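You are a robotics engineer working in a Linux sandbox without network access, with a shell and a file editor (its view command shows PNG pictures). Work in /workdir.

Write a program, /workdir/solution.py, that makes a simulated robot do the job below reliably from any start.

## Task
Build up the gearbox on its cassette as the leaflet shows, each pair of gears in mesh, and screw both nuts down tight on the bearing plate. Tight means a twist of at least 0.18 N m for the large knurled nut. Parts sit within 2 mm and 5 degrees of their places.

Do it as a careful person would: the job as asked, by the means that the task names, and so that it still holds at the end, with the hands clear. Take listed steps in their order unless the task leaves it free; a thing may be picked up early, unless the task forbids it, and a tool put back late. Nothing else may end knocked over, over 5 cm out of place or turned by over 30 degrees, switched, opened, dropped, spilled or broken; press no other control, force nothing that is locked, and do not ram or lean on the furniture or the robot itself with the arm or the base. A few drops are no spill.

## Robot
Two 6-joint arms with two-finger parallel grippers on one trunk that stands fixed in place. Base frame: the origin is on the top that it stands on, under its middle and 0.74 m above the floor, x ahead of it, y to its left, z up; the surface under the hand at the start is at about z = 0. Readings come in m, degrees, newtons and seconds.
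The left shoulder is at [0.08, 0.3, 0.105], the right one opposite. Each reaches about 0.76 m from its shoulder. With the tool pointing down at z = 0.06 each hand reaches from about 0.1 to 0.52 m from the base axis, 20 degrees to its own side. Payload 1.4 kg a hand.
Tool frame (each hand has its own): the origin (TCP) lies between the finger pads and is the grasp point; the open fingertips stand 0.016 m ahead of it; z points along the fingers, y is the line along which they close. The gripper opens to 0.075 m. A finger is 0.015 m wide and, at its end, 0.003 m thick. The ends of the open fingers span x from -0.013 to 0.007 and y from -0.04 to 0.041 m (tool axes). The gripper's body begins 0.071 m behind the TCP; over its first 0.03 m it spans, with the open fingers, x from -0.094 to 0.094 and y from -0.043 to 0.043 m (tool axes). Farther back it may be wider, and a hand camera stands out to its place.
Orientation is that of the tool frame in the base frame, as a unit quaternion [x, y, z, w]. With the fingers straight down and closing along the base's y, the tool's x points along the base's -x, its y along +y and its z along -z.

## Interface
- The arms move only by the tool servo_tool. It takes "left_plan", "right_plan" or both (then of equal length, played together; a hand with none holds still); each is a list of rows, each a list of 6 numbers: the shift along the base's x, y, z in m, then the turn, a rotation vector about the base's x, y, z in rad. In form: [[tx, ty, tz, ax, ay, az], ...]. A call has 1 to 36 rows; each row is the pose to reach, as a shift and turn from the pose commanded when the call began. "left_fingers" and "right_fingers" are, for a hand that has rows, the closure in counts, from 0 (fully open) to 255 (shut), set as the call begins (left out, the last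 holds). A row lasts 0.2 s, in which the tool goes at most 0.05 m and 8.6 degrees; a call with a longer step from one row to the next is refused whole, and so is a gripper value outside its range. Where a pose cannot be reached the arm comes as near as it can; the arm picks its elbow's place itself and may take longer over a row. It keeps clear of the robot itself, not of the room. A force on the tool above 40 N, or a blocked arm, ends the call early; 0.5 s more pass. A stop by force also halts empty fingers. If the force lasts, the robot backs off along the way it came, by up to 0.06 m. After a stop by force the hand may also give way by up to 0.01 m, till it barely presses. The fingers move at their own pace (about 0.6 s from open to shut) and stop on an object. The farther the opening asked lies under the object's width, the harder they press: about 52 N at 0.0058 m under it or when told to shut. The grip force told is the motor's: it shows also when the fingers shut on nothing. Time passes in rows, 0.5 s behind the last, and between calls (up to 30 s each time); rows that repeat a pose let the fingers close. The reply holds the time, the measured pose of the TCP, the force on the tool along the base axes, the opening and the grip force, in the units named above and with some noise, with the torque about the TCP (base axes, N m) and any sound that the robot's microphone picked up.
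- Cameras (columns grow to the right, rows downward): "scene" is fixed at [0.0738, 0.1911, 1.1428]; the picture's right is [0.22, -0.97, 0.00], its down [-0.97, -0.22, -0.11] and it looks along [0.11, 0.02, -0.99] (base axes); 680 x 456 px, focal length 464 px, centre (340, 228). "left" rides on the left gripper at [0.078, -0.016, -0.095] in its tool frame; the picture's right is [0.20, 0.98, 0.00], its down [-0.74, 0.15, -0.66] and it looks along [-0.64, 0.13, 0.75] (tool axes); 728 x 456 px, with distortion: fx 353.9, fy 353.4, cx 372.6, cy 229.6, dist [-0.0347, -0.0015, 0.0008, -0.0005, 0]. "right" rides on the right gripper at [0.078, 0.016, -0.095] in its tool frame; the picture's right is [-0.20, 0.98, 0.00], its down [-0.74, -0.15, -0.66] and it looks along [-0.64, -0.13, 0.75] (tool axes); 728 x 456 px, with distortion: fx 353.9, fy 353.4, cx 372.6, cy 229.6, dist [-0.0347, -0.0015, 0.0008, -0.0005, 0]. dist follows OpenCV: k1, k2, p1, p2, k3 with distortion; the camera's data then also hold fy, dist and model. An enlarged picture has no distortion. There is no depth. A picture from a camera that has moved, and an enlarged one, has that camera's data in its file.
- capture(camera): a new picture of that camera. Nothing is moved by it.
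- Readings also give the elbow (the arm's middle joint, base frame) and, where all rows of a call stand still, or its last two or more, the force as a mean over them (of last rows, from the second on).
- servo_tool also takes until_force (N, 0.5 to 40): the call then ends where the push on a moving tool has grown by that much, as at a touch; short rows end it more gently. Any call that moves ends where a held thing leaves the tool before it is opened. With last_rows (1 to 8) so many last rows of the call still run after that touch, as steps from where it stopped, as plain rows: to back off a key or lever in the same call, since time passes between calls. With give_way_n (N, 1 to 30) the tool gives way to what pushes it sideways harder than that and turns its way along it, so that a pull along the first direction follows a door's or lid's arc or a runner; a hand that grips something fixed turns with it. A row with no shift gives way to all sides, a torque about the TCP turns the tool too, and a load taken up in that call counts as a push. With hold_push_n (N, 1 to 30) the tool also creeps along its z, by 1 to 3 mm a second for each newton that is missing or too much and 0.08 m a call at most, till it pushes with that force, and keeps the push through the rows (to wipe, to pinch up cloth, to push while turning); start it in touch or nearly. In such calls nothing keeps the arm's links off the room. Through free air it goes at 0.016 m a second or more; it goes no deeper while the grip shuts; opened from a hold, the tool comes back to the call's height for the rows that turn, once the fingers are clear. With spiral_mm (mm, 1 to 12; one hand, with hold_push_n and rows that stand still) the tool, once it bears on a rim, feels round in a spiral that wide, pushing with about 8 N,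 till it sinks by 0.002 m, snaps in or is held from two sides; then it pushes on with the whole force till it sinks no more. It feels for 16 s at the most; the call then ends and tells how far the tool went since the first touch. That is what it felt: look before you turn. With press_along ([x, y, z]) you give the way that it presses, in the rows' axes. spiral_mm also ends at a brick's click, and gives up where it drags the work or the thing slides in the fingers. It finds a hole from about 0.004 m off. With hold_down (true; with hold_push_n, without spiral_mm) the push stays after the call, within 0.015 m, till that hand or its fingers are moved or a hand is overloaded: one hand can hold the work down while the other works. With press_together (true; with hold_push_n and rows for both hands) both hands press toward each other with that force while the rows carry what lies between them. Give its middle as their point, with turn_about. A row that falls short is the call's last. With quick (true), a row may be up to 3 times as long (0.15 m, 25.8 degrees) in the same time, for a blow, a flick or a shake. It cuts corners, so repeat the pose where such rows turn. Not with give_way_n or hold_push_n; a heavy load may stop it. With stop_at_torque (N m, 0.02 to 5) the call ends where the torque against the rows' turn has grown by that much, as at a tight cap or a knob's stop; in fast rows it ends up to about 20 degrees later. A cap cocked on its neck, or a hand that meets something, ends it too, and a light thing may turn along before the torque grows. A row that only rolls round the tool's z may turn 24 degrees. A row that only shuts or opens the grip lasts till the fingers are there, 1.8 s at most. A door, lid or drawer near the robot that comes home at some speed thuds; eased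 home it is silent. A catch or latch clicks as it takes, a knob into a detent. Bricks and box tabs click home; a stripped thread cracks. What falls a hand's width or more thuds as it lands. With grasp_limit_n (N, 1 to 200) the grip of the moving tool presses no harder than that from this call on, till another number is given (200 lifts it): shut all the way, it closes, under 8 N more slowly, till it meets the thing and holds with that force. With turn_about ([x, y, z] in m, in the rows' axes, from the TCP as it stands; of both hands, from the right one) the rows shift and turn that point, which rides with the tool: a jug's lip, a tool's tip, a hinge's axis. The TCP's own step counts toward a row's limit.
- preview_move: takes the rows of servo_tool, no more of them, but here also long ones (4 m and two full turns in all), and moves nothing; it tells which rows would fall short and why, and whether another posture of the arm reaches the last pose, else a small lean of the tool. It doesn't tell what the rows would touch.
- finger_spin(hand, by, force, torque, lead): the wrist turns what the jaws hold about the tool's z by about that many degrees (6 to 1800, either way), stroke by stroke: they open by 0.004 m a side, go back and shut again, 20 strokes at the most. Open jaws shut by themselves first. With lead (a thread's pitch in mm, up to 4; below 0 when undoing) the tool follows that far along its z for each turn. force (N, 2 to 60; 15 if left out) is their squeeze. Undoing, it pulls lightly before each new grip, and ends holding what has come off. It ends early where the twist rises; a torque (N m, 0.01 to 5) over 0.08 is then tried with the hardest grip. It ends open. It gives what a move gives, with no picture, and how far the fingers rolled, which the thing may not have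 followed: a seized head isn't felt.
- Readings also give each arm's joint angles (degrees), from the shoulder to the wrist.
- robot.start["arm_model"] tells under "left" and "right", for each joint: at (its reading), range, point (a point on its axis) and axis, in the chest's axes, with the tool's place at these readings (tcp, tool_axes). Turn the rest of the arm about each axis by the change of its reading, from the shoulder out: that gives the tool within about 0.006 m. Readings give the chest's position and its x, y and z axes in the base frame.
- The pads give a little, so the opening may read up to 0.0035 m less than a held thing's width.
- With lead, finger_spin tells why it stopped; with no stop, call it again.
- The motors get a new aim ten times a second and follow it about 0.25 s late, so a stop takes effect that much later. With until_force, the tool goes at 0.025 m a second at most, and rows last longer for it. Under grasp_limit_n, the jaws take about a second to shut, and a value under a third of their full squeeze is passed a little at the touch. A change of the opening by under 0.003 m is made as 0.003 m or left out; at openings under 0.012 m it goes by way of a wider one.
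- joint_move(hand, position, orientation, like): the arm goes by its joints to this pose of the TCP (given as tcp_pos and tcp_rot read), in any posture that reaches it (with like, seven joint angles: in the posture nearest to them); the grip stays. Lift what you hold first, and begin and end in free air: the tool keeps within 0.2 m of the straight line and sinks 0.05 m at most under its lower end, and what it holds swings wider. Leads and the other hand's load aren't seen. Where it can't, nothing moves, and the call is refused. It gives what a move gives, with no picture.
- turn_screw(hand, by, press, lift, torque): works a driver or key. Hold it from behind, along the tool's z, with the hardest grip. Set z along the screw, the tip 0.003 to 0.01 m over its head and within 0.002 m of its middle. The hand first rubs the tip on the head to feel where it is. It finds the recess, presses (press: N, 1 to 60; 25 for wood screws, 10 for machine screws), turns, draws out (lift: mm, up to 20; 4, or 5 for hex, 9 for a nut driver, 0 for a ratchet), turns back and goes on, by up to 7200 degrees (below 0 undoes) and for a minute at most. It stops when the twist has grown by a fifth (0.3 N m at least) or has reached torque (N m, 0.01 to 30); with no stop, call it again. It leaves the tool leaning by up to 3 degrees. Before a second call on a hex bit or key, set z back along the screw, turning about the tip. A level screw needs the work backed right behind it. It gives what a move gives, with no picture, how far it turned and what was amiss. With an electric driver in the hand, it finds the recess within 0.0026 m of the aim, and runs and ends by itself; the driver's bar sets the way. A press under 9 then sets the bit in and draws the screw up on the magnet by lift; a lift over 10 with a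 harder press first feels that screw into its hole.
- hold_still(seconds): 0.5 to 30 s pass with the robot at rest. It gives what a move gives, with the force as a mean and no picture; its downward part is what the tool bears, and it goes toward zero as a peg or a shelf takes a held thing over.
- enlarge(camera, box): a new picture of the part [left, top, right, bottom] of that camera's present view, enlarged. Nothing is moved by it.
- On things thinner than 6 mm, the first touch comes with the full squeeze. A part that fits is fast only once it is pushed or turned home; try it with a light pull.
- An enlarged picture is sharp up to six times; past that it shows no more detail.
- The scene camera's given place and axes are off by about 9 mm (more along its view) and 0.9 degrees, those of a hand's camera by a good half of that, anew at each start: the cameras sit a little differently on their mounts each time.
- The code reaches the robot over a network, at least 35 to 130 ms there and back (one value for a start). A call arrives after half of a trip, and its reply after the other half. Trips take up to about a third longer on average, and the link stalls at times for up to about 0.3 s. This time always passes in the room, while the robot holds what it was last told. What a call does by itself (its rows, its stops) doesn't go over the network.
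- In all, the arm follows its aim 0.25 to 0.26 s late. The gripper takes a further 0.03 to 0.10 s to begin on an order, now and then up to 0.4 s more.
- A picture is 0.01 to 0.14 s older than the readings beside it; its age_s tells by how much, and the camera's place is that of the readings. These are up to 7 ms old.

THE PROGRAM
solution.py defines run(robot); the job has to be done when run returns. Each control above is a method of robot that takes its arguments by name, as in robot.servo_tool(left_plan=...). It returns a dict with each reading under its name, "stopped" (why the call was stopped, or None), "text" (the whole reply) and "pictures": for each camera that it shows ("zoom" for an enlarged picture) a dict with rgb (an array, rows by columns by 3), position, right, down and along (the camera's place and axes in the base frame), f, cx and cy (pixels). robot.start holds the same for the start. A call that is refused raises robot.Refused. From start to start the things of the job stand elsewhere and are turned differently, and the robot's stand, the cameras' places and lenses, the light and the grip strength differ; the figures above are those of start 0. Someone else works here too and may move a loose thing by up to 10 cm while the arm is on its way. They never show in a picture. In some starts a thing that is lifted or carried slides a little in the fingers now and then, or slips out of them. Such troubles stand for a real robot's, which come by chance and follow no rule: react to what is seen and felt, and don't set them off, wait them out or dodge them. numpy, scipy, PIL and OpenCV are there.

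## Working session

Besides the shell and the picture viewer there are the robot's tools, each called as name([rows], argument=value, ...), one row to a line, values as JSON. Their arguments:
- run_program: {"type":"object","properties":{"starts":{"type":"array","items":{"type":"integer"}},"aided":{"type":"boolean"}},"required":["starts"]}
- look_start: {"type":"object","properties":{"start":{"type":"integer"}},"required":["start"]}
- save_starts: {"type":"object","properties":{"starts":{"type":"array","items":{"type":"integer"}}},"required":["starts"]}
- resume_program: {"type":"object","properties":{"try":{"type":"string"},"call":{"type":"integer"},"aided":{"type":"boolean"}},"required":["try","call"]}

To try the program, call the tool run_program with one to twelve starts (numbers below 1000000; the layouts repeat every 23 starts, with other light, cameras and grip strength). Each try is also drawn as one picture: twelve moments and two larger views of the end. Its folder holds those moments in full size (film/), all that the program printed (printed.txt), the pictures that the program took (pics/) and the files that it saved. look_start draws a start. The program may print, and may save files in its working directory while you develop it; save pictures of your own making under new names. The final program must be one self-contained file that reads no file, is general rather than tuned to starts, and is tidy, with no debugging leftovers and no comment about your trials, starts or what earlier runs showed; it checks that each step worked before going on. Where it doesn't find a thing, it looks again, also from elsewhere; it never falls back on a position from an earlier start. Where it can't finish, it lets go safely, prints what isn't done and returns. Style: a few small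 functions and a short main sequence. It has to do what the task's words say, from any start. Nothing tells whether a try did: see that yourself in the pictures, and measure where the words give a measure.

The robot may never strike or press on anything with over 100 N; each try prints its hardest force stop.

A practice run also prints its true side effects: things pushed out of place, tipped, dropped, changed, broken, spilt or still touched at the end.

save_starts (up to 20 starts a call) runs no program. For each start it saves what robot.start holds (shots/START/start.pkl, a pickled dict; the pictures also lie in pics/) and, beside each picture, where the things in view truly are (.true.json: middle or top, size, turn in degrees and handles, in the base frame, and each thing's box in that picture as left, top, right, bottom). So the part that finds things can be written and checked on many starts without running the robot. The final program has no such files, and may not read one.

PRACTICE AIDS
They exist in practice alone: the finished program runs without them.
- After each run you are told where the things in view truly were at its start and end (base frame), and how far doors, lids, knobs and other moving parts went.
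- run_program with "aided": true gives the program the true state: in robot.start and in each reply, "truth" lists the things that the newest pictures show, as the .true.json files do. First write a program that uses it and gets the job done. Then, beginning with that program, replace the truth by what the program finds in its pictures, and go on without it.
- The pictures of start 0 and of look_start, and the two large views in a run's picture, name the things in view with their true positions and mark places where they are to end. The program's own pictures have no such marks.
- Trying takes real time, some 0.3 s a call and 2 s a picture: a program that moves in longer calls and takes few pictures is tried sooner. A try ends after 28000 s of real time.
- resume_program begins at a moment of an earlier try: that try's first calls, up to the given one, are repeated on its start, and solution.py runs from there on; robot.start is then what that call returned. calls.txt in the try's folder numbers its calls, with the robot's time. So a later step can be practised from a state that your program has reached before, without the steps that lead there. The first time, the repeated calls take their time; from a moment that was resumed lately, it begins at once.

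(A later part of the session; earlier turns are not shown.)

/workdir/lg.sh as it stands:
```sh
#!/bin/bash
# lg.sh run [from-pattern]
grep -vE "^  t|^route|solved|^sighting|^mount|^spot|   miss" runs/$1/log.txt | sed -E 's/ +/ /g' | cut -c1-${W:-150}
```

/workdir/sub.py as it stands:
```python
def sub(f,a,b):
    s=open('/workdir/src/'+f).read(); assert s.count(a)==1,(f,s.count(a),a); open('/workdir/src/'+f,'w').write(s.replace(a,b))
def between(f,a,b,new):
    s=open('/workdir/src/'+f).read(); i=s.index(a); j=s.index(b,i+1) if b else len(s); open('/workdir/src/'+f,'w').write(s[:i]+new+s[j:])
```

run_program(starts=[0,7,13,4])

```text
start 0: the program ran to its end; ended at 1309 s after 794 calls; force stops 0; side effects: none; picture: runs/033_start0/film.png
truly, at the start (base frame, m): ball bearing middle [0.159, 0.415, 0.005], turned -167.0 degrees; ball bearing middle [0.274, 0.02, 0.005], turned 62.0 degrees; input shaft middle [0.365, 0.303, 0.054], turned -17.0 degrees; output shaft middle [0.446, 0.334, 0.059], turned -115.0 degrees; white banded output gear middle [0.44, 0.036, 0.01], turned -121.0 degrees; yellow banded output gear middle [0.18, -0.101, 0.01], turned 68.0 degrees; yellow banded input gear middle [0.461, 0.164, 0.01], turned -123.0 degrees; red banded output gear middle [0.383, -0.112, 0.01], turned 109.0 degrees; red banded input gear middle [0.443, 0.515, 0.01], turned -26.0 degrees; blue banded output gear middle [0.175, 0.208, 0.01], turned -126.0 degrees; bearing plate middle [0.552, -0.146, 0.006], turned -97.0 degrees; large knurled nut middle [0.371, 0.439, 0.008], turned -44.0 degrees; large knurled nut middle [0.329, -0.041, 0.008], turned 131.0 degrees; shaft block middle [0.457, 0.359, 0.012], turned -115.0 degrees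; gearbox leaflet middle [0.623, 0.217, 0.133], turned -93.0 degrees; blue relay middle [0.294, 0.608, 0.022], turned -90.0 degrees
truly, at the end (base frame, m): input shaft middle [0.312, 0.181, 0.063], turned -37.0 degrees; output shaft middle [0.312, 0.135, 0.063], turned -155.0 degrees; white banded output gear middle [0.312, 0.135, 0.04], turned -145.0 degrees; yellow banded output gear middle [0.312, 0.135, 0.059], turned 108.0 degrees; yellow banded input gear middle [0.312, 0.181, 0.059], turned -174.0 degrees; red banded output gear middle [0.312, 0.135, 0.078], turned 128.0 degrees; red banded input gear middle [0.312, 0.181, 0.078], turned -93.0 degrees; blue banded input gear middle [0.312, 0.181, 0.097], turned -13.0 degrees; bearing plate middle [0.312, 0.154, 0.113], turned -90.0 degrees; large knurled nut middle [0.312, 0.084, 0.126], turned -117.0 degrees; large knurled nut middle [0.312, 0.224, 0.126], turned 108.0 degrees
nut: the part is not where it was; trying again
nut: the left arm could not reach; trying again
nut: the part is not where it was; trying again
nut: the part is not where it was; trying again
nut: the part sits badly in the fingers; trying again
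nut: the left arm could not reach; trying again
nut: the part sits badly in the fingers; trying again
nut: the left arm could not reach; trying again
nut: the part sits badly in the fingers; trying again
nut: the left arm could not reach; trying again
Stopped: the nut could not be fitted. Not done: nut.

start 7: the program crashed; ended at 521 s after 339 calls; force stops 0; side effects: gear out is still touched; picture: runs/033_start7/film.png
truly, at the start (base frame, m): ball bearing middle [0.213, 0.077, 0.005], turned -178.0 degrees; ball bearing middle [0.187, 0.273, 0.005], turned -10.0 degrees; input shaft middle [0.269, 0.276, 0.054], turned -60.0 degrees; output shaft middle [0.419, 0.247, 0.059], turned -123.0 degrees; white banded output gear middle [0.193, 0.166, 0.01], turned 27.0 degrees; yellow banded output gear middle [0.335, -0.134, 0.01], turned -174.0 degrees; yellow banded input gear middle [0.406, 0.164, 0.01], turned 168.0 degrees; red banded output gear middle [0.421, -0.025, 0.01], turned -127.0 degrees; red banded input gear middle [0.456, 0.461, 0.01], turned 146.0 degrees; blue banded output gear middle [0.321, -0.266, 0.01], turned 167.0 degrees; blue banded input gear middle [0.254, 0.491, 0.01], turned 2.0 degrees; bearing plate middle [0.214, -0.015, 0.006], turned 171.0 degrees; large knurled nut middle [0.436, 0.091, 0.008], turned -129.0 degrees; large knurled nut middle [0.469, -0.136, 0.008], turned 156.0 degrees; shaft block middle [0.434, 0.27, 0.012], turned -123.0 degrees; gearbox leaflet middle [0.631, 0.108, 0.133], turned -90.0 degrees
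truly, at the end (base frame, m): ball bearing middle [0.312, 0.131, 0.023], turned -154.0 degrees; input shaft middle [0.312, 0.131, 0.063], turned -77.0 degrees; output shaft middle [0.312, 0.085, 0.063], turned -155.0 degrees; white banded output gear middle [0.312, 0.085, 0.04], turned 12.0 degrees; yellow banded output gear middle [0.312, 0.085, 0.059], turned -179.0 degrees; yellow banded input gear middle [0.312, 0.131, 0.059], turned 123.0 degrees; red banded output gear middle [0.312, 0.085, 0.078], turned -111.0 degrees; red banded input gear middle [0.456, 0.461, 0.01], turned 146.0 degrees; blue banded output gear middle [0.321, -0.266, 0.01], turned 167.0 degrees; blue banded input gear middle [0.254, 0.491, 0.01], turned 2.0 degrees; bearing plate middle [0.214, -0.015, 0.006], turned 171.0 degrees; large knurled nut middle [0.436, 0.091, 0.008], turned -129.0 degrees; large knurled nut middle [0.469, -0.136, 0.008], turned 156.0 degrees; shaft block middle [0.432, 0.27, 0.012], turned -125.0 degrees; gearbox leaflet middle [0.631, 0.108, 0.133], turned -90.0 degrees
white output gear: the part is not where it was; trying again
red output gear: row 15 steps farther than a row can; nothing moved; trying again
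red output gear: no free way for the left arm; trying again
red output gear: no free way for the left arm; trying again
red output gear: no free way for the left arm; trying again
red output gear: no free way for the left arm; trying again
red output gear: no free way for the left arm; trying again
red output gear: no free way for the left arm; trying again
red output gear: no free way for the left arm; trying again
red output gear: no free way for the left arm; trying again
red output gear: no free way for the left arm; trying again
Stopped: the red output gear could not be fitted. Not done: red output gear, red input gear, blue output gear, blue input gear, plate, nut, nut.
Traceback (most recent call last):
  File "solution.py", line 1300, in run
    recover(bench)
    ~~~~~~~^^^^^^^
  File "solution.py", line 1244, in recover
    set_down(bench, arm, whereabouts(bench, part, RELEASE_BY))
    ~~~~~~~~^^^^^^^^^^^^^^^^^^^^^^^^^^^^^^^^^^^^^^^^^^^^^^^^^^
  File "solution.py", line 1129, in set_down
    W = hover(bench, arm, stop)
  File "solution.py", line 1112, in hover
    bench.travel(arm, arm.joints(raised(spun(stop.pose, yaw), stop.lift) @ inv(H)))
    ~~~~~~~~~~~~^^^^^^^^^^^^^^^^^^^^^^^^^^^^^^^^^^^^^^^^^^^^^^^^^^^^^^^^^^^^^^^^^^^
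  File "solution.py", line 756, in travel
    if arm.play(route(arm, goal, arm.width if opening is None else opening, self.obstacles(arm)) + [goal] * 2, opening):
                ~~~~~^^^^^^^^^^^^^^^^^^^^^^^^^^^^^^^^^^^^^^^^^^^^^^^^^^^^^^^^^^^^^^^^^^^^^^^^^^^
  File "solution.py", line 695, in route
    raise Setback('no free way for the %s arm' % arm.name)
<run_path>.Setback: no free way for the left arm

start 13: the program ran to its end; ended at 1170 s after 660 calls; force stops 0; side effects: none; picture: runs/033_start13/film.png
truly, at the start (base frame, m): ball bearing middle [0.12, -0.091, 0.005], turned 42.0 degrees; ball bearing middle [0.369, -0.394, 0.005], turned 79.0 degrees; input shaft middle [0.222, -0.259, 0.054], turned 104.0 degrees; output shaft middle [0.415, -0.249, 0.059], turned -98.0 degrees; white banded output gear middle [0.119, -0.517, 0.01], turned 12.0 degrees; yellow banded output gear middle [0.158, -0.728, 0.01], turned 72.0 degrees; yellow banded input gear middle [0.205, -0.012, 0.01], turned -160.0 degrees; red banded input gear middle [0.368, -0.031, 0.01], turned -52.0 degrees; blue banded output gear middle [0.144, -0.199, 0.01], turned -167.0 degrees; blue banded input gear middle [0.223, -0.168, 0.01], turned -16.0 degrees; bearing plate middle [0.307, -0.624, 0.006], turned 127.0 degrees; large knurled nut middle [0.394, -0.308, 0.008], turned -73.0 degrees; large knurled nut middle [0.387, -0.453, 0.008], turned -47.0 degrees; shaft block middle [0.418, -0.222, 0.012], turned -98.0 degrees; fuse panel leaflet middle [0.541, 0.288, 0.133], turned -90.0 degrees; gearbox leaflet middle [0.578, -0.375, 0.133], turned -88.0 degrees
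truly, at the end (base frame, m): ball bearing middle [0.262, -0.369, 0.023], turned 49.0 degrees; input shaft middle [0.262, -0.369, 0.063], turned 86.0 degrees; white banded output gear middle [0.262, -0.415, 0.04], turned -17.0 degrees; yellow banded output gear middle [0.262, -0.415, 0.059], turned 82.0 degrees; yellow banded input gear middle [0.262, -0.369, 0.059], turned 148.0 degrees; red banded output gear middle [0.262, -0.415, 0.078], turned 14.0 degrees; red banded input gear middle [0.262, -0.369, 0.078], turned -144.0 degrees; blue banded output gear middle [0.262, -0.415, 0.097], turned 158.0 degrees; blue banded input gear middle [0.262, -0.369, 0.097], turned -70.0 degrees; bearing plate middle [0.262, -0.396, 0.113], turned -90.0 degrees; large knurled nut middle [0.262, -0.466, 0.126], turned -160.0 degrees; large knurled nut middle [0.262, -0.326, 0.126], turned -85.0 degrees
bearing: the part does not go in; trying again

start 4: the program ran to its end; ended at 420 s after 233 calls; force stops 0; side effects: none; picture: runs/033_start4/film.png
truly, at the start (base frame, m): ball bearing middle [0.358, 0.217, 0.005], turned -7.0 degrees; ball bearing middle [0.414, 0.233, 0.005], turned -93.0 degrees; input shaft middle [0.233, 0.351, 0.012], turned -91.0 degrees; output shaft middle [0.337, 0.28, 0.059], turned -90.0 degrees; white banded output gear middle [0.414, -0.022, 0.01], turned -77.0 degrees; yellow banded output gear middle [0.125, -0.181, 0.01], turned 135.0 degrees; yellow banded input gear middle [0.109, 0.176, 0.01], turned 94.0 degrees; red banded output gear middle [0.34, -0.222, 0.01], turned 9.0 degrees; blue banded output gear middle [0.395, -0.129, 0.01], turned 140.0 degrees; blue banded input gear middle [0.12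, 0.021, 0.01], turned -51.0 degrees; bearing plate middle [0.227, -0.23, 0.006], turned -95.0 degrees; large knurled nut middle [0.445, 0.141, 0.008], turned 56.0 degrees; large knurled nut middle [0.416, 0.31, 0.008], turned -167.0 degrees; shaft block middle [0.337, 0.307, 0.012], turned -90.0 degrees; gearbox leaflet middle [0.581, 0.108, 0.133], turned -90.0 degrees; blue relay middle [0.244, 0.558, 0.022], turned -90.0 degrees
truly, at the end (base frame, m): ball bearing middle [0.262, 0.131, 0.023], turned -25.0 degrees; ball bearing middle [0.262, 0.085, 0.023], turned -48.0 degrees; input shaft middle [0.233, 0.351, 0.012], turned -91.0 degrees; output shaft middle [0.337, 0.28, 0.059], turned -90.0 degrees; white banded output gear middle [0.414, -0.022, 0.01], turned -77.0 degrees; yellow banded output gear middle [0.125, -0.181, 0.01], turned 135.0 degrees; yellow banded input gear middle [0.109, 0.176, 0.01], turned 94.0 degrees; red banded input gear middle [0.223, 0.457, 0.01], turned 66.0 degrees; blue banded output gear middle [0.395, -0.129, 0.01], turned 140.0 degrees; blue banded input gear middle [0.12, 0.021, 0.01], turned -51.0 degrees; bearing plate middle [0.227, -0.23, 0.006], turned -95.0 degrees; large knurled nut middle [0.445, 0.141, 0.008], turned 56.0 degrees; large knurled nut middle [0.416, 0.31, 0.008], turned -167.0 degrees
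bearing: the part does not go in; trying again
input shaft: no grasp was found; trying again
input shaft: no grasp was found; trying again
input shaft: no grasp was found; trying again
input shaft: no grasp was found; trying again
input shaft: no grasp was found; trying again
input shaft: no grasp was found; trying again
input shaft: no grasp was found; trying again
input shaft: no grasp was found; trying again
input shaft: no grasp was found; trying again
input shaft: no grasp was found; trying again
Stopped: the input shaft could not be fitted. Not done: input shaft, output shaft, white output gear, yellow output gear, yellow input gear, red output gear, red input gear, blue output gear, blue input gear, plate, nut, nut.
```

```bash
cd /workdir
./lg.sh 033_start13 | grep -vE "^view|identified" | head -210
```

```text
leaflet 0.751147764488655 [ 0.48 -0.39 0. ]
===== bearing call 82 t 167.1 cpu 41
choose bearing right cost 1.0 lean 0 placed
found 0.72 [ 0.02 2.95 -3.25 0.02 0.07 0. ]
in hand 0.66 [-1.27 0.28 -3.05 -0.31 -0.01 -0. ]
in hand 0.65 [ 0.14 -0. -0.03 0.03 0.41 -0. ]
assembly 0.73 [-0.21 0.3 0.24 0.03 0.08 -0.18]
stir -0.005 0.003
in hand 0.65 [-0.09 -0. 0.05 0. -0.25 0. ]
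assembly 0.74 [-0.3 0.97 0.55 -0.09 0.16 0.16]
stir -0.005 0.0031
in hand 0.65 [ 0.07 -0. -0.03 0.04 0.2 -0. ]
assembly 0.74 [-0.92 0.19 0.31 -0.05 0.18 -0.06]
stir -0.005 0.0032
in hand 0.64 [-0.06 -0.01 0.01 0.01 -0.18 0. ]
assembly 0.75 [-0.19 0.95 0.37 -0.03 0.18 0.14]
stir -0.005 0.0032
SETBACK the part does not go in
in hand 0.66 [ 0.11 0.07 -0.19 -0.19 -0.05 -0. ]
choose bearing right cost 1.3 lean 0 placed
found 0.69 [-0.3 -0.18 0.02 0.01 0.04 0. ]
in hand 0.64 [ 0.46 0.28 -1.14 -0.46 0.33 -0. ]
in hand 0.66 [ 0.24 0.04 -0.16 -0.03 0.51 -0. ]
assembly 0.74 [-0.22 0.06 0.17 -0.03 0.06 -0.13]
stir -0.005 0.0018
assembly 0.73 [-0.34 0.72 0.46 0.1 0.12 0. ]
seat bearing 0.68 [-0.03 0.45 0.85 0.29 0.07 -0. ]
===== bearing call 172 t 289.4 cpu 45
choose bearing right cost 1.2 lean 0 placed
found 0.68 [-1.35 0.39 -2.25 -0.05 -0.02 0. ]
in hand 0.63 [-0.88 0.16 -0.53 -0.08 -0.67 -0. ]
in hand 0.6 [ 0.38 0.07 -0.31 -0.07 0.63 -0. ]
assembly 0.82 [-0.17 0.33 0.31 0.01 -0.06 -0.02]
stir -0.005 0.0031
assembly 0.82 [-0.16 0.91 0.49 0.06 -0.06 0.06]
seat bearing 0.61 [-0.46 -0.1 1.11 0.16 -0.19 0. ]
===== input shaft call 201 t 329.1 cpu 49
choose input shaft right cost 0.2 lean 10 placed
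found 0.83 [ 0.92 1.77 -1.06 -0.02 0. 0. ]
in hand 0.75 [-1.84 0.43 -1.49 -0.18 -0.34 0. ]
in hand 0.74 [ 0.05 0.2 -0.86 -0.15 -0.55 0. ]
assembly 0.8 [ 0.77 -0.32 0.79 -0.06 -0.15 -0.15]
assembly 0.7 [ 1.05 0.33 0.52 -0.01 -0.07 -0.02]
seat input shaft 0.77 [-0.21 0.12 0.27 0.21 0.3 0. ]
===== output shaft call 229 t 359.3 cpu 51
choose output shaft right cost 0.2 lean 10 placed
found 0.67 [-0.39 2.94 -0.45 -0.02 0.05 -0. ]
in hand 0.62 [ 0.29 -0.49 -0.82 0.43 -0.4 -0.01]
in hand 0.59 [-0.03 -0.12 1. -0.01 0.57 0. ]
assembly 0.8 [ 0.79 0.11 0.55 0. -0.12 -0.03]
assembly 0.69 [ 0.54 0.35 0.49 -0.11 -0.03 0.06]
seat output shaft 0.69 [-0.31 0.24 -0.19 0.33 0.38 -0. ]
===== white output gear call 255 t 387.2 cpu 52
choose white output gear right cost 3.2 lean 20 placed
found 0.66 [ 0.38 0.53 3.26 0.05 0.04 -0. ]
in hand 0.64 [-1.37 -0.14 0.22 -0.02 -0.19 0. ]
in hand 0.62 [-0.15 0.02 0.18 0.09 -0.1 -0. ]
assembly 0.69 [-0.61 -0.46 0.63 0.11 0.02 -0.02]
mesh -0.0008
assembly 0.46 [-0.48 -0.02 0.86 0.1 0.11 -0.09]
seat white output gear 0.76 [ 0.12 -0.21 -0.13 0.57 0.03 -0. ]
===== yellow output gear call 286 t 426.7 cpu 54
choose yellow output gear right cost 1.6 lean 10 placed
found 0.57 [ 1.44 2.23 -1.1 0.12 0.12 -0. ]
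in hand 0.56 [-2.21 -0.29 0.84 -0.04 -0.28 0. ]
in hand 0.62 [-0.09 -0.03 0.14 0.21 0.06 -0. ]
assembly 0.82 [ 1.15 0.63 0.52 -0.21 0.05 0.05]
mesh -0.0016
assembly 0.62 [ 0.58 0.38 0.85 -0.05 0.1 0.01]
seat yellow output gear 0.76 [ 0.54 -0.15 -1.03 0.43 0.34 -0. ]
===== yellow input gear call 317 t 467.9 cpu 56
choose yellow input gear right cost 1.9 lean 20 placed
found 0.72 [ 0.14 0.44 1.14 -0.08 0.03 -0. ]
in hand 0.75 [-2.33 -0.14 1.99 0.08 -0.9 -0. ]
in hand 0.77 [-0.31 -0.14 0.45 0.2 -0.03 -0. ]
assembly 0.78 [ 1.49 0.04 1.02 -0.11 -0.16 -0.08]
mesh -0.0013
assembly 0.7 [ 1.28 0.78 1.13 -0.07 -0.07 0.08]
seat yellow input gear 0.69 [ 0.01 -0.1 0.32 -0.08 0.34 -0. ]
===== red output gear call 345 t 507.0 cpu 57
choose red output gear right cost 1.1 lean 10 placed
found 0.68 [ 1.32 -0.73 3.91 0.01 0.02 -0. ]
in hand 0.67 [-0.57 -0.19 0.34 0.05 -0.5 -0. ]
in hand 0.64 [ 0.23 -0.11 -0.09 0.02 0.16 -0. ]
assembly 0.8 [ 1.02 0.1 0.66 -0.21 -0.03 0.05]
mesh -0.0014
assembly 0.66 [ 0.67 0.05 0.77 -0.13 0.02 -0.13]
seat red output gear 0.7 [ 0.49 0.09 -0.97 0.31 0.41 -0. ]
===== red input gear call 373 t 547.1 cpu 59
choose red input gear right cost 1.0 lean 10 placed
found 0.69 [-1. -0.22 -0.8 -0.07 0.04 0. ]
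in hand 0.67 [ 0.81 0.11 -0.85 0.07 0.65 -0. ]
in hand 0.68 [ 0.43 0.08 -0.5 -0.02 0.31 0. ]
assembly 0.72 [ 0.88 -0.55 0.26 -0.02 -0.01 -0.07]
mesh 0.0009
assembly 0.65 [ 0.25 -0.16 0.59 0.06 0.02 0.04]
seat red input gear 0.6 [ 0.12 -0.1 0.25 0.49 -0.08 -0. ]
===== blue output gear call 404 t 586.8 cpu 64
choose blue output gear right cost 0.6 lean 10 placed
found 0.73 [ 2.34 1.35 2.7 0.01 0.05 -0. ]
in hand 0.63 [-0.42 -0.02 0.08 0.2 -0.51 -0. ]
in hand 0.68 [-0.67 -0.32 0.82 0.18 -0.18 -0. ]
assembly 0.77 [ 0.94 -0.1 0.26 -0.01 0.01 -0.05]
mesh -0.0015
assembly 0.66 [ 0.69 -0.23 0.34 -0.02 0.03 -0.06]
seat blue output gear 0.7 [ 0.17 0.17 -0.38 0.17 0.24 -0. ]
===== blue input gear call 431 t 620.9 cpu 65
choose blue input gear right cost 0.6 lean 10 placed
found 0.75 [1. 0.99 2.69 0.01 0.02 0. ]
in hand 0.75 [-1.38 -0.15 0.96 0.23 -0.38 -0. ]
in hand 0.67 [ 1.38 0.2 -1.47 0.15 0.63 -0. ]
assembly 0.76 [ 0.58 -0.17 0.6 0.01 -0.04 -0.05]
mesh -0.0001
assembly 0.65 [ 1. 0.54 0.58 -0.03 -0.04 0.11]
seat blue input gear 0.7 [ 0. -0.17 0.06 0.17 0.4 -0. ]
===== plate call 458 t 655.1 cpu 67
choose plate right cost 1.9 lean 0 placed
found 0.86 [-0.64 0.06 -2.61 0.15 0.12 0.05]
in hand 0.86 [ 0.09 0.03 -0.74 -0.17 0.28 0.13]
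in hand 0.85 [ 0.01 0. 0.02 -0.05 0.06 -0.01]
assembly 0.66 [ 0.23 0.09 0.15 0. 0. -0. ]
assembly 0.22 [-0.8 -1.65 3.4 0.05 0.01 -0.12]
seat plate 0.88 [ 0.18 0.55 1.23 -0.38 0.3 0.05]
===== nut call 484 t 687.1 cpu 69
choose nut right cost 1.2 lean 10 placed
found 0.69 [-0.17 0.45 -1.6 -0.03 0.01 0. ]
in hand 0.59 [-1.16 -0.04 0.49 0.28 -0.08 -0. ]
in hand 0.69 [ 0.24 -0.01 -0.37 0.09 -0.11 -0. ]
assembly 0.81 [ 1.67 1.21 0.82 0.09 -0.06 0.25]
pull 0.005574435152254115 0.005920599771691598
stroke 0.006 -144 [-0.5 -0.02 0.04 -0.02 0.27 -0.78]
stroke 0.0055 -144 [ 0.02 0.59 0.33 0.06 0.29 -0.41]
stroke 0.005 -144 [-0.59 0.08 -0.28 0.07 0.3 -0.52]
stroke 0.0045 -144 [-0.48 0.5 0.06 -0.11 0.11 -0.55]
stroke 0.004 -144 [-0.09 0.28 0.03 0.11 0.2 -0.67]
stroke 0.0035 -144 [-0.6 0.28 0.41 0.22 0.22 -0.62]
stroke 0.003 -144 [-0.37 0.31 -0.24 -0.12 0.11 -0.44]
stroke 0.0025 -144 [-0.9 -0.12 0.11 0.23 0.11 -0.41]
stroke 0.002 -144 [-0.06 0.41 0.78 -0.2 -0.04 -0.46]
stroke 0.0015 -144 [-0.19 0.28 -0.19 0.26 0.11 -0.63]
stroke 0.001 -144 [-0.17 0.4 -0.07 0.1 0.18 -0.53]
stroke 0.0005 -144 [-0.79 0.08 -0.19 0.26 0.13 -0.77]
stroke 0.0 -144 [-0.67 -0. 0.02 0.09 0.18 -0.42]
tighten 1.0 [-0.13, -0.05, 0.09] -0.25660282652471667
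tighten 2.0 [0.21, 0.0, 0.13] -0.48018671982814853
tighten 3.0 [0.15, 0.0, 0.22] -1.429979385695991
tighten 4.0 [0.17, -0.07, 0.24] -2.0325709059130097
tighten 5.0 [0.2, -0.01, 0.26] -2.8360264770370285
tighten 6.0 [0.25, -0.04, 0.26] -4.165670502965787
tighten 7.0 [0.18, -0.06, 0.22] -5.10533385625341
tighten 8.0 [0.22, -0.14, 0.27] -5.934573137668455
tighten 9.0 [0.12, -0.06, 0.26] -6.636383895056217
tighten 10.0 [0.23, -0.1, 0.34] -7.586326709802598
assembly 0.75 [ 0.7 0.24 1.32 0.06 -0.05 0.23]
seat nut 0.47 [ 0.04 0.31 -0.01 -0.18 0.15 0. ]
===== nut call 574 t 936.6 cpu 71
choose nut right cost 1.7 lean 10 placed
found 0.52 [ 0.7 1.73 0.23 -0.05 -0.02 -0. ]
in hand 0.67 [-1.96 0.03 -2.11 0.17 -0.39 -0. ]
in hand 0.67 [-0.02 -0.02 -0.03 0.11 -0.09 -0. ]
assembly 0.74 [ 0.74 0.28 0.37 0.24 -0.13 -0.06]
pull 0.00583753380327641 0.006137060576158884
stroke 0.006 -150 [-0.49 1.33 0.51 -0.11 -0.09 -0.27]
stroke 0.0055 -149 [ 0.21 1.73 0.61 0.04 -0.31 -0.25]
stroke 0.0049 -149 [ 1.31 1.71 1.62 0.15 -0.52 0.09]
stroke 0.0044 -150 [ 1.43 2.04 0.47 -0.06 -0.44 -0.27]
stroke 0.0039 -150 [ 0.61 1.54 -0.05 0.17 -0.39 -0.37]
stroke 0.0034 -150 [ 1.12 1.55 0.49 0.05 -0.42 -0.26]
stroke 0.0029 -150 [ 1.22 2.15 0.29 0.19 -0.52 -0.36]
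stroke 0.0023 -150 [-0.1 1.36 0.18 0.27 -0.26 -0.35]
stroke 0.0018 -150 [ 0.73 1.47 -0.17 0.14 -0.29 -0.13]
stroke 0.0013 -149 [ 1.22 1.56 0.34 0.19 -0.51 -0.36]
stroke 0.0008 -150 [ 0.32 1.47 0.45 0.25 -0.27 -0.11]
stroke 0.0003 -149 [ 0.69 1.36 0.52 0.55 -0.57 -0.32]
tighten 1.0 [0.05, 0.03, 0.17] 0.05988451413000249
tighten 2.0 [-0.02, -0.02, 0.17] -0.3572135436388396
tighten 3.0 [-0.03, -0.19, 0.23] -1.0839446271601145
tighten 4.0 [-0.02, -0.27, 0.26] -1.8155466162027314
tighten 5.0 [-0.01, -0.37, 0.31] -2.747801946768828
tighten 6.0 [-0.16, -0.33, 0.32] -3.7371029329080887
tighten 7.0 [-0.02, -0.31, 0.34] -4.2429134442189005
assembly 0.75 [-1.1 0.04 0.29 0.18 0.03 -0.03]
seat nut 0.44 [ 0.16 0.19 0.36 -0.23 0.24 0. ]
===== END call 660 t 1170.2 cpu 74
```

View /workdir/runs/033_start13/film.png

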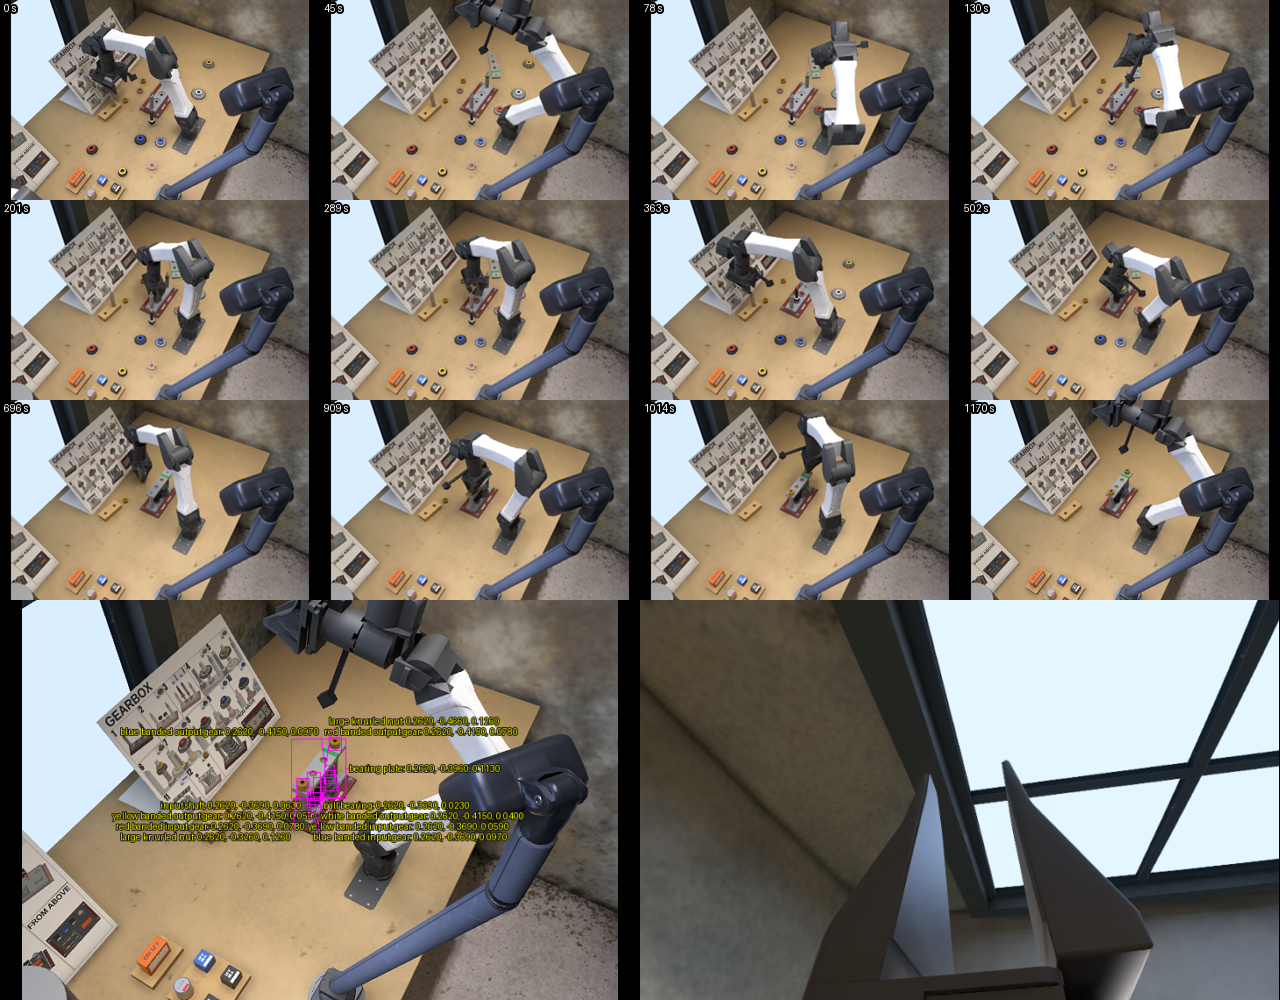

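```bash
cd /workdir; ./lg.sh 033_start0 | grep -vE "^view|identified" | sed -n '/===== plate/,$p' | head -130
```

```text
===== plate call 407 t 551.6 cpu 71
choose plate right cost 9.9 lean 10 [ 0.26 -0.09]
found 0.91 [ 3.42 -1.26 3.47 -0.11 0.01 0. ]
in hand 0.91 [ 1.23 0.01 -0.76 -0.02 -0.36 -0.1 ]
in hand 0.9 [-0.06 -0.04 0.09 -0.04 -0.1 -0.01]
choose plate left cost 1.3 lean 10 placed
found 0.83 [ 1.19 1.75 -3.39 0.12 0.09 -0.55]
in hand 0.84 [-0.07 -0.02 -1.34 -0.05 0.25 -0.2 ]
in hand 0.85 [ 0.05 -0.05 -0.09 0.02 0.09 -0.07]
assembly 0.77 [-0.02 -0.19 0.43 -0.01 0.01 0. ]
assembly 0.23 [-0.12 0.53 0.85 0.04 0.03 0.01]
seat plate 0.89 [-0.01 -0.3 0.23 0.2 0.17 0.1 ]
===== nut call 493 t 690.2 cpu 91
choose nut left cost 1.2 lean 10 placed
found 0.65 [-0.4 3.11 -2.49 0.03 -0.01 0. ]
in hand 0.61 [ 1.72 0.19 0.76 0.06 0.51 -0. ]
in hand 0.67 [-0.08 0.04 0.04 -0.11 -0.36 0. ]
assembly 0.85 [ 0.57 0.87 0.15 0.14 -0.04 0. ]
pull 0.005887264566221365 0.006254324570235406
stroke 0.006 -150 [-0.73 0.7 -0.26 -0.02 -0.44 -0.11]
stroke 0.0055 -150 [-0.33 1.11 -0.34 -0.05 -0.32 -0.36]
stroke 0.0049 -149 [-1.62 0.11 0.28 -0.26 -0.02 -0.61]
stroke 0.0044 -150 [-1.23 0.32 -0.31 -0. -0.05 -0.6 ]
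stroke 0.0039 -150 [-0.81 0.33 -0.8 0.02 0.2 -0.43]
stroke 0.0034 -150 [-1.25 0.34 -0.07 -0.05 -0.32 -0.36]
stroke 0.0029 -150 [-1.15 0.34 -0.26 0.05 -0.28 -0.24]
stroke 0.0023 -149 [-1.45 0.34 0.15 0.17 -0.24 -0.34]
stroke 0.0018 -149 [-1.45 -0.14 -0.51 -0.27 -0.04 -0.36]
stroke 0.0013 -149 [-0.96 0.57 -0.4 -0. -0.05 -0.6 ]
stroke 0.0008 -150 [-1.05 0.57 0.03 -0.18 -0. -0.24]
stroke 0.0003 -150 [-1.17 0.06 1.04 -0.05 -0.32 -0.25]
tighten 1.0 [-0.02, -0.09, 0.08] 4.0168561414184786e-05
tighten 2.0 [0.07, 0.02, 0.22] -0.33478624352461467
tighten 3.0 [0.13, 0.05, 0.25] -1.1399618846235002
tighten 4.0 [0.13, 0.17, 0.26] -2.0415341418262756
tighten 5.0 [0.09, 0.17, 0.33] -3.009754007452141
tighten 6.0 [0.21, 0.13, 0.3] -3.8210006839299826
tighten 7.0 [0.1, 0.1, 0.34] -5.043686842924255
assembly 0.78 [-0.17 0.49 0.72 0.14 0.04 -0.04]
seat nut 0.51 [ 0.18 0.08 -0.07 -0.09 0.23 0. ]
===== nut call 579 t 916.2 cpu 94
choose nut left cost 1.1 lean 10 placed
found 0.05 [ -9.46 -11.35 -0.38 0. 0. -0. ]
SETBACK the part is not where it was
choose nut left cost 1.4 lean 10 placed
found 0.71 [-0.46 -0.73 -1.31 -0.02 -0.05 0. ]
in hand 0.64 [-0.56 0.22 -2.77 -0.18 -0.31 0. ]
in hand 0.68 [-0. 0.01 0.01 -0.29 0.12 0. ]
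assembly 0.79 [-0.37 1.06 -0.27 0.3 0.03 -0.09]
pull 0.005946876438543955 0.006339186762310864
stroke 0.006 -150 [-0.33 0.91 1.19 -0.26 -0.13 -0.27]
stroke 0.0055 -149 [ 0.16 1.33 1.21 -0.26 -0.36 -0.16]
stroke 0.0049 -149 [-0.43 1.24 1.13 -0.26 -0.13 -0.27]
stroke 0.0044 -149 [-0.75 1.15 1.55 -0.26 -0.36 -0.16]
stroke 0.0039 -149 [-1.35 0.99 0.24 -0.01 -0.23 -0.37]
stroke 0.0034 -149 [-1.26 0.82 0.37 -0.24 -0.24 -0.39]
stroke 0.0029 -150 [-1.56 1.12 0.49 -0.13 -0.12 -0.38]
stroke 0.0023 -150 [ 0.54 1.34 0.62 -0.26 -0.35 -0.16]
stroke 0.0018 -149 [-0.46 1.25 0.44 -0.26 -0.13 -0.27]
stroke 0.0013 -149 [-0.57 1.37 0.86 -0.36 -0.13 -0.4 ]
stroke 0.0008 -149 [ 0.12 1.1 0.25 -0.13 -0.46 -0.15]
stroke 0.0003 -149 [-0.26 1.17 1.18 -0.16 -0.12 -0.03]
tighten 1.0 [0.14, -0.03, 0.03] -0.1583141000339168
tighten 2.0 [0.09, -0.1, 0.19] -0.5136578591088924
tighten 3.0 [0.14, 0.2, 0.23] -1.0861547173432824
tighten 4.0 [-0.02, -0.06, 0.23] -2.259315546245813
tighten 5.0 [0.1, 0.1, 0.3] -3.135451866045139
tighten 6.0 [0.12, 0.07, 0.33] -4.058701599756652
tighten 7.0 [-0.03, 0.0, 0.31] -5.003199680586072
tighten 8.0 [0.11, 0.13, 0.31] -5.869409041338575
tighten 9.0 [0.2, 0.22, 0.27] -6.784084184385292
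tighten 10.0 [0.07, 0.1, 0.34] -7.807393844637742
SETBACK the left arm could not reach
choose nut left cost 1.6 lean 10 placed
found 0.04 [-5. 9.06 0.34 0. -0. 0. ]
SETBACK the part is not where it was
assembly 0.8 [ 0.31 0.01 1.7 0.15 -0.14 0. ]
seat nut 0.0 [ 0. 0. -1. 0. 0. 0.]
assembly 0.76 [-0.06 1.18 1.6 0.32 -0.05 0.03]
seat nut 0.0 [ 0. 0. -1. 0. 0. 0.]
assembly 0.78 [ 0.12 0.07 2.11 0.21 -0.12 -0.31]
seat nut 0.59 [-0.39 -0.05 -0.49 0.15 -0.17 -0. ]
choose nut left cost 1.6 lean 10 placed
found 0.44 [-0.66 0.48 1. 0.02 -0.03 0. ]
SETBACK the part is not where it was
assembly 0.84 [-0.23 -0.1 1.69 0.1 -0.15 -0.1 ]
seat nut 0.65 [-0.13 0.03 -0.23 -0.25 -0.07 -0. ]
choose nut left cost 1.6 lean 10 placed
found 0.54 [-0.32 0.13 0.57 0.03 0.03 -0. ]
in hand 0.65 [-2.05 0.27 1.14 -0.1 -3.92 0. ]
SETBACK the part sits badly in the fingers
in hand 0.58 [-0.65 -0. 0.28 0.11 -4.02 -0. ]
SETBACK the left arm could not reach
choose nut left cost 1.5 lean 10 placed
found 0.54 [0.16 0.14 0.15 0.03 0.03 0. ]
in hand 0.66 [-0.98 0.24 2.17 -0.14 -3.71 0. ]
SETBACK the part sits badly in the fingers
in hand 0.58 [-0.58 0.01 0.32 -0. -3.98 0. ]
SETBACK the left arm could not reach
choose nut left cost 1.5 lean 10 placed
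found 0.51 [ 0.6 0.52 -0.26 0.02 -0.02 0. ]
in hand 0.64 [-1.17 0.27 1.48 -0.09 -3.75 0. ]
SETBACK the part sits badly in the fingers
in hand 0.6 [-0.75 0.01 0.41 -0.11 -4.01 -0. ]
SETBACK the left arm could not reach
===== END call 794 t 1309.2 cpu 110
```

```bash
cd /workdir; ./lg.sh 033_start7 | grep -vE "^view" | sed -n '/===== output shaft/,$p' | head -60; grep -B6 -m1 "steps farther" runs/033_start7/log.txt | sed -E 's/ +/ /g' | cut -c1-200; ./lg.sh 033_start4 | head -50
```

```text
===== output shaft call 182 t 313.4 cpu 64
choose output shaft left cost 0.2 lean 10 placed
found 0.62 [-0. 0.66 -0.54 -0.01 0.04 0. ]
in hand 0.63 [-1.43 -0.35 0.61 0.31 0.87 0.01]
in hand 0.38 [25.21 -0.49 -9.59 0.11 12.78 0.01]
in hand 0.62 [-24.88 0.29 7.42 -0.12 -14.03 0.02]
in hand 0.33 [21.87 -0.11 -3.95 0.2 15.93 0.03]
assembly 0.78 [0.54 0.05 0.61 0.02 0.06 0.15]
assembly 0.65 [0.67 0.26 0.54 0.01 0.11 0.15]
seat output shaft 0.59 [-0.03 0.44 0.77 0.08 0.19 -0. ]
===== white output gear call 213 t 347.8 cpu 66
choose white output gear left cost 2.6 lean 20 placed
found 0.04 [-9.07 -6.13 -0.14 0.02 0.01 0. ]
 identified whiteOUT 0.69 [189.81 100.86 2.48] 1.0
SETBACK the part is not where it was
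choose white output gear left cost 2.4 lean 20 placed
found 0.62 [-0.69 -1.06 -0.09 0.04 0.08 0. ]
in hand 0.68 [-1.64 0.02 0.84 0.17 -0.58 -0. ]
in hand 0.68 [-0.13 0.03 0.09 0.03 -0.24 -0. ]
assembly 0.64 [ 0.92 -0.52 2.05 0.14 -0.07 0.02]
mesh -0.0019
assembly 0.45 [ 0.79 0.41 1.67 0.07 -0.02 -0.08]
seat white output gear 0.69 [-0.26 -0.49 -0.69 0.63 -0.03 -0. ]
===== yellow output gear call 249 t 394.8 cpu 68
choose yellow output gear left cost 1.5 lean 20 placed
found 0.64 [ 1.37 -0.88 1.61 -0.03 0.05 -0. ]
in hand 0.71 [ 0.41 0.04 -0.08 0.07 -0.01 -0. ]
in hand 0.72 [-0.02 0.02 0.02 0.03 -0.03 -0. ]
assembly 0.66 [ 0.62 0.2 2.45 -0.06 0.12 0.03]
mesh -0.0022
assembly 0.49 [ 0.73 0.13 1.89 0.06 -0.05 -0.09]
seat yellow output gear 0.65 [-0.19 -0.47 -0.85 0.56 0.39 0. ]
===== yellow input gear call 278 t 431.9 cpu 70
choose yellow input gear left cost 1.8 lean 20 placed
found 0.71 [ 2.09 0.21 0.8 0.07 0.1 -0. ]
in hand 0.77 [-2.69 0.21 1.2 -0. -0.93 0. ]
in hand 0.75 [ 0.01 0.01 -0. -0.11 -0.01 0. ]
assembly 0.7 [-0.45 -1. 1.83 0.01 0.09 -0.14]
mesh -0.0019
assembly 0.59 [ 0.05 0.35 1.92 0.12 0.11 -0.06]
seat yellow input gear 0.65 [0.44 0.04 0.4 0.24 0.39 0. ]
===== red output gear call 309 t 472.4 cpu 73
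choose red output gear left cost 0.9 lean 10 placed
found 0.6 [-0.57 -0.58 0.81 0.11 0.07 0. ]
in hand 0.69 [-2.23 0.11 1.09 0.19 -0.84 -0. ]
in hand 0.69 [-0.09 -0.11 0.18 0.07 -0.03 -0. ]
assembly 0.72 [ 1.12 0.86 0.88 -0.05 -0.02 0.19]
SETBACK row 15 steps farther than a row can; nothing moved
SETBACK no free way for the left arm
SETBACK no free way for the left arm
SETBACK no free way for the left arm
SETBACK no free way for the left arm
SETBACK no free way for the left arm
SETBACK no free way for the left arm
SETBACK no free way for the left arm
SETBACK no free way for the left arm
SETBACK no free way for the left arm
 miss [-0.19 -0.05 -1.45 0.37 0.34 0.07]
 t490.5 l [300.76 92.89 149.42] err [-0.81 -2.01 -4.34 0.62 1.06 -0.53] F [ 1.5 -1.6 -0.9] w26.9 g 53.7 
 miss [ 0.41 -0.03 -0.03 -0.01 -0.01 0.18]
 t491.6 l [300.47 93.39 138.66] err [-1.2 -1.44 -5.12 0.77 1.12 -0.52] F [ 2. -0.9 0.1] w26.9 g 54.3 
 t493.4 l [301.55 91.84 122.87] err [ 0.92 -1.47 -3.81 0.46 0.63 -0.07] F [ 1.7 -2. 0. ] w26.9 g 54.2 
 t495.2 l [301.41 91.49 107.35] err [ 0.63 -1.7 -3.82 0.35 0.67 -0.09] F [ 2.4 -2.1 0.1] w26.9 g 53.9 
SETBACK row 15 steps farther than a row can; nothing moved
leaflet 0.7263237890630166 [0.49 0.11 0. ]
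view 0 [ -19.93 -12.06 97.93 65.11 43.82 -107.79]
 identified blueIN 0.85 [121.55 24.49 -2.42] 1.0
 identified whiteOUT 0.82 [417.83 -16.55 -2.25] 1.0
 identified blueOUT 0.72 [ 399.3 -123.01 -0.56] 1.0
 identified yellowOUT 0.8 [ 129.39 -178.68 -1.05] 1.0
 identified redOUT 0.67 [ 344.63 -217.06 -0.54] 1.0
view 1 [ 47.48 -14.83 106.47 61.9 44.65 -109.48]
 identified yellowIN 0.77 [109.88 178.62 0.17] 1.0
 identified BEARING 0.83 [359.41 221.11 -1.96] 1.0
 identified BLOCK 0.73 [336.49 312.12 0.01] 1.0
 identified OUTPUT_SHAFT 0.72 [336.7 285.02 5.1 ] 1.0
 identified NUT 0.71 [416.09 315.68 -0.73] 1.0
 identified BEARING 0.79 [414.46 239.74 2.52] 1.0
 identified NUT 0.57 [446.95 146.56 -0.17] 1.0
view 2 [ 25.82 -23.22 84.62 81.81 0.18 -93.05]
 identified redIN 0.81 [221.73 462.08 -0.28] 1.0
 identified INPUT_SHAFT 0.61 [287.86 352.67 19.81] -0.11
view 3 [ -41.9 22.18 48.4 79.71 45.76 -103.29]
 identified PLATE 0.93 [ 231.31 -222.63 -2.01] 1.0
===== bearing call 79 t 149.7 cpu 36
choose bearing left cost 1.6 lean 0 placed
found 0.69 [ 0.08 1.94 1.49 0.01 0.03 -0. ]
in hand 0.64 [ 1.05 0.02 -0.04 0.04 0.88 -0. ]
in hand 0.67 [-0.13 -0.04 0.24 0.29 -0.05 -0. ]
assembly 0.71 [-0.68 -0.54 -0.45 0.2 0.06 -0.1 ]
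stir -0.005 0.0003
assembly 0.72 [0.02 0.54 0.1 0.13 0.06 0.05]
seat bearing 0.7 [-0.1 0.21 0.96 0.06 0.07 0. ]
===== bearing call 105 t 187.9 cpu 37
choose bearing left cost 1.3 lean 0 placed
found 0.7 [-0.13 -1.19 -4.38 -0. 0.08 -0. ]
in hand 0.66 [-0.62 -0.05 -3.63 0.2 0.52 0. ]
in hand 0.66 [ 0.13 0.01 -0.13 -0.08 0.23 0. ]
assembly 0.75 [-0.41 -1.14 0.21 0.02 0.05 -0.18]
stir -0.005 0.0034
in hand 0.66 [ 0.05 0.02 -0.08 -0.14 0.05 -0. ]
assembly 0.75 [ 0.46 0.62 0.07 0.17 0.04 -0.01]
stir -0.005 0.0037
in hand 0.66 [ 0.02 0.02 -0.05 -0.16 -0.04 0. ]
assembly 0.77 [-0.43 -0.58 0.2 0.09 0.02 -0.19]
stir -0.005 0.0035
in hand 0.65 [-0.01 -0.01 0.04 0.06 0.05 -0. ]
assembly 0.77 [ 0.3 0.54 -0.03 0.18 0.01 0.05]
stir -0.005 0.0037
SETBACK the part does not go in
in hand 0.67 [-0.26 -0.03 0.33 0.23 -0.31 -0. ]
choose bearing left cost 1.9 lean 0 placed
found 0.69 [-0.18 -0.76 -0.22 0.01 0.07 -0. ]
in hand 0.64 [-1.13 0.01 -2.24 0.09 0.6 0. ]
```

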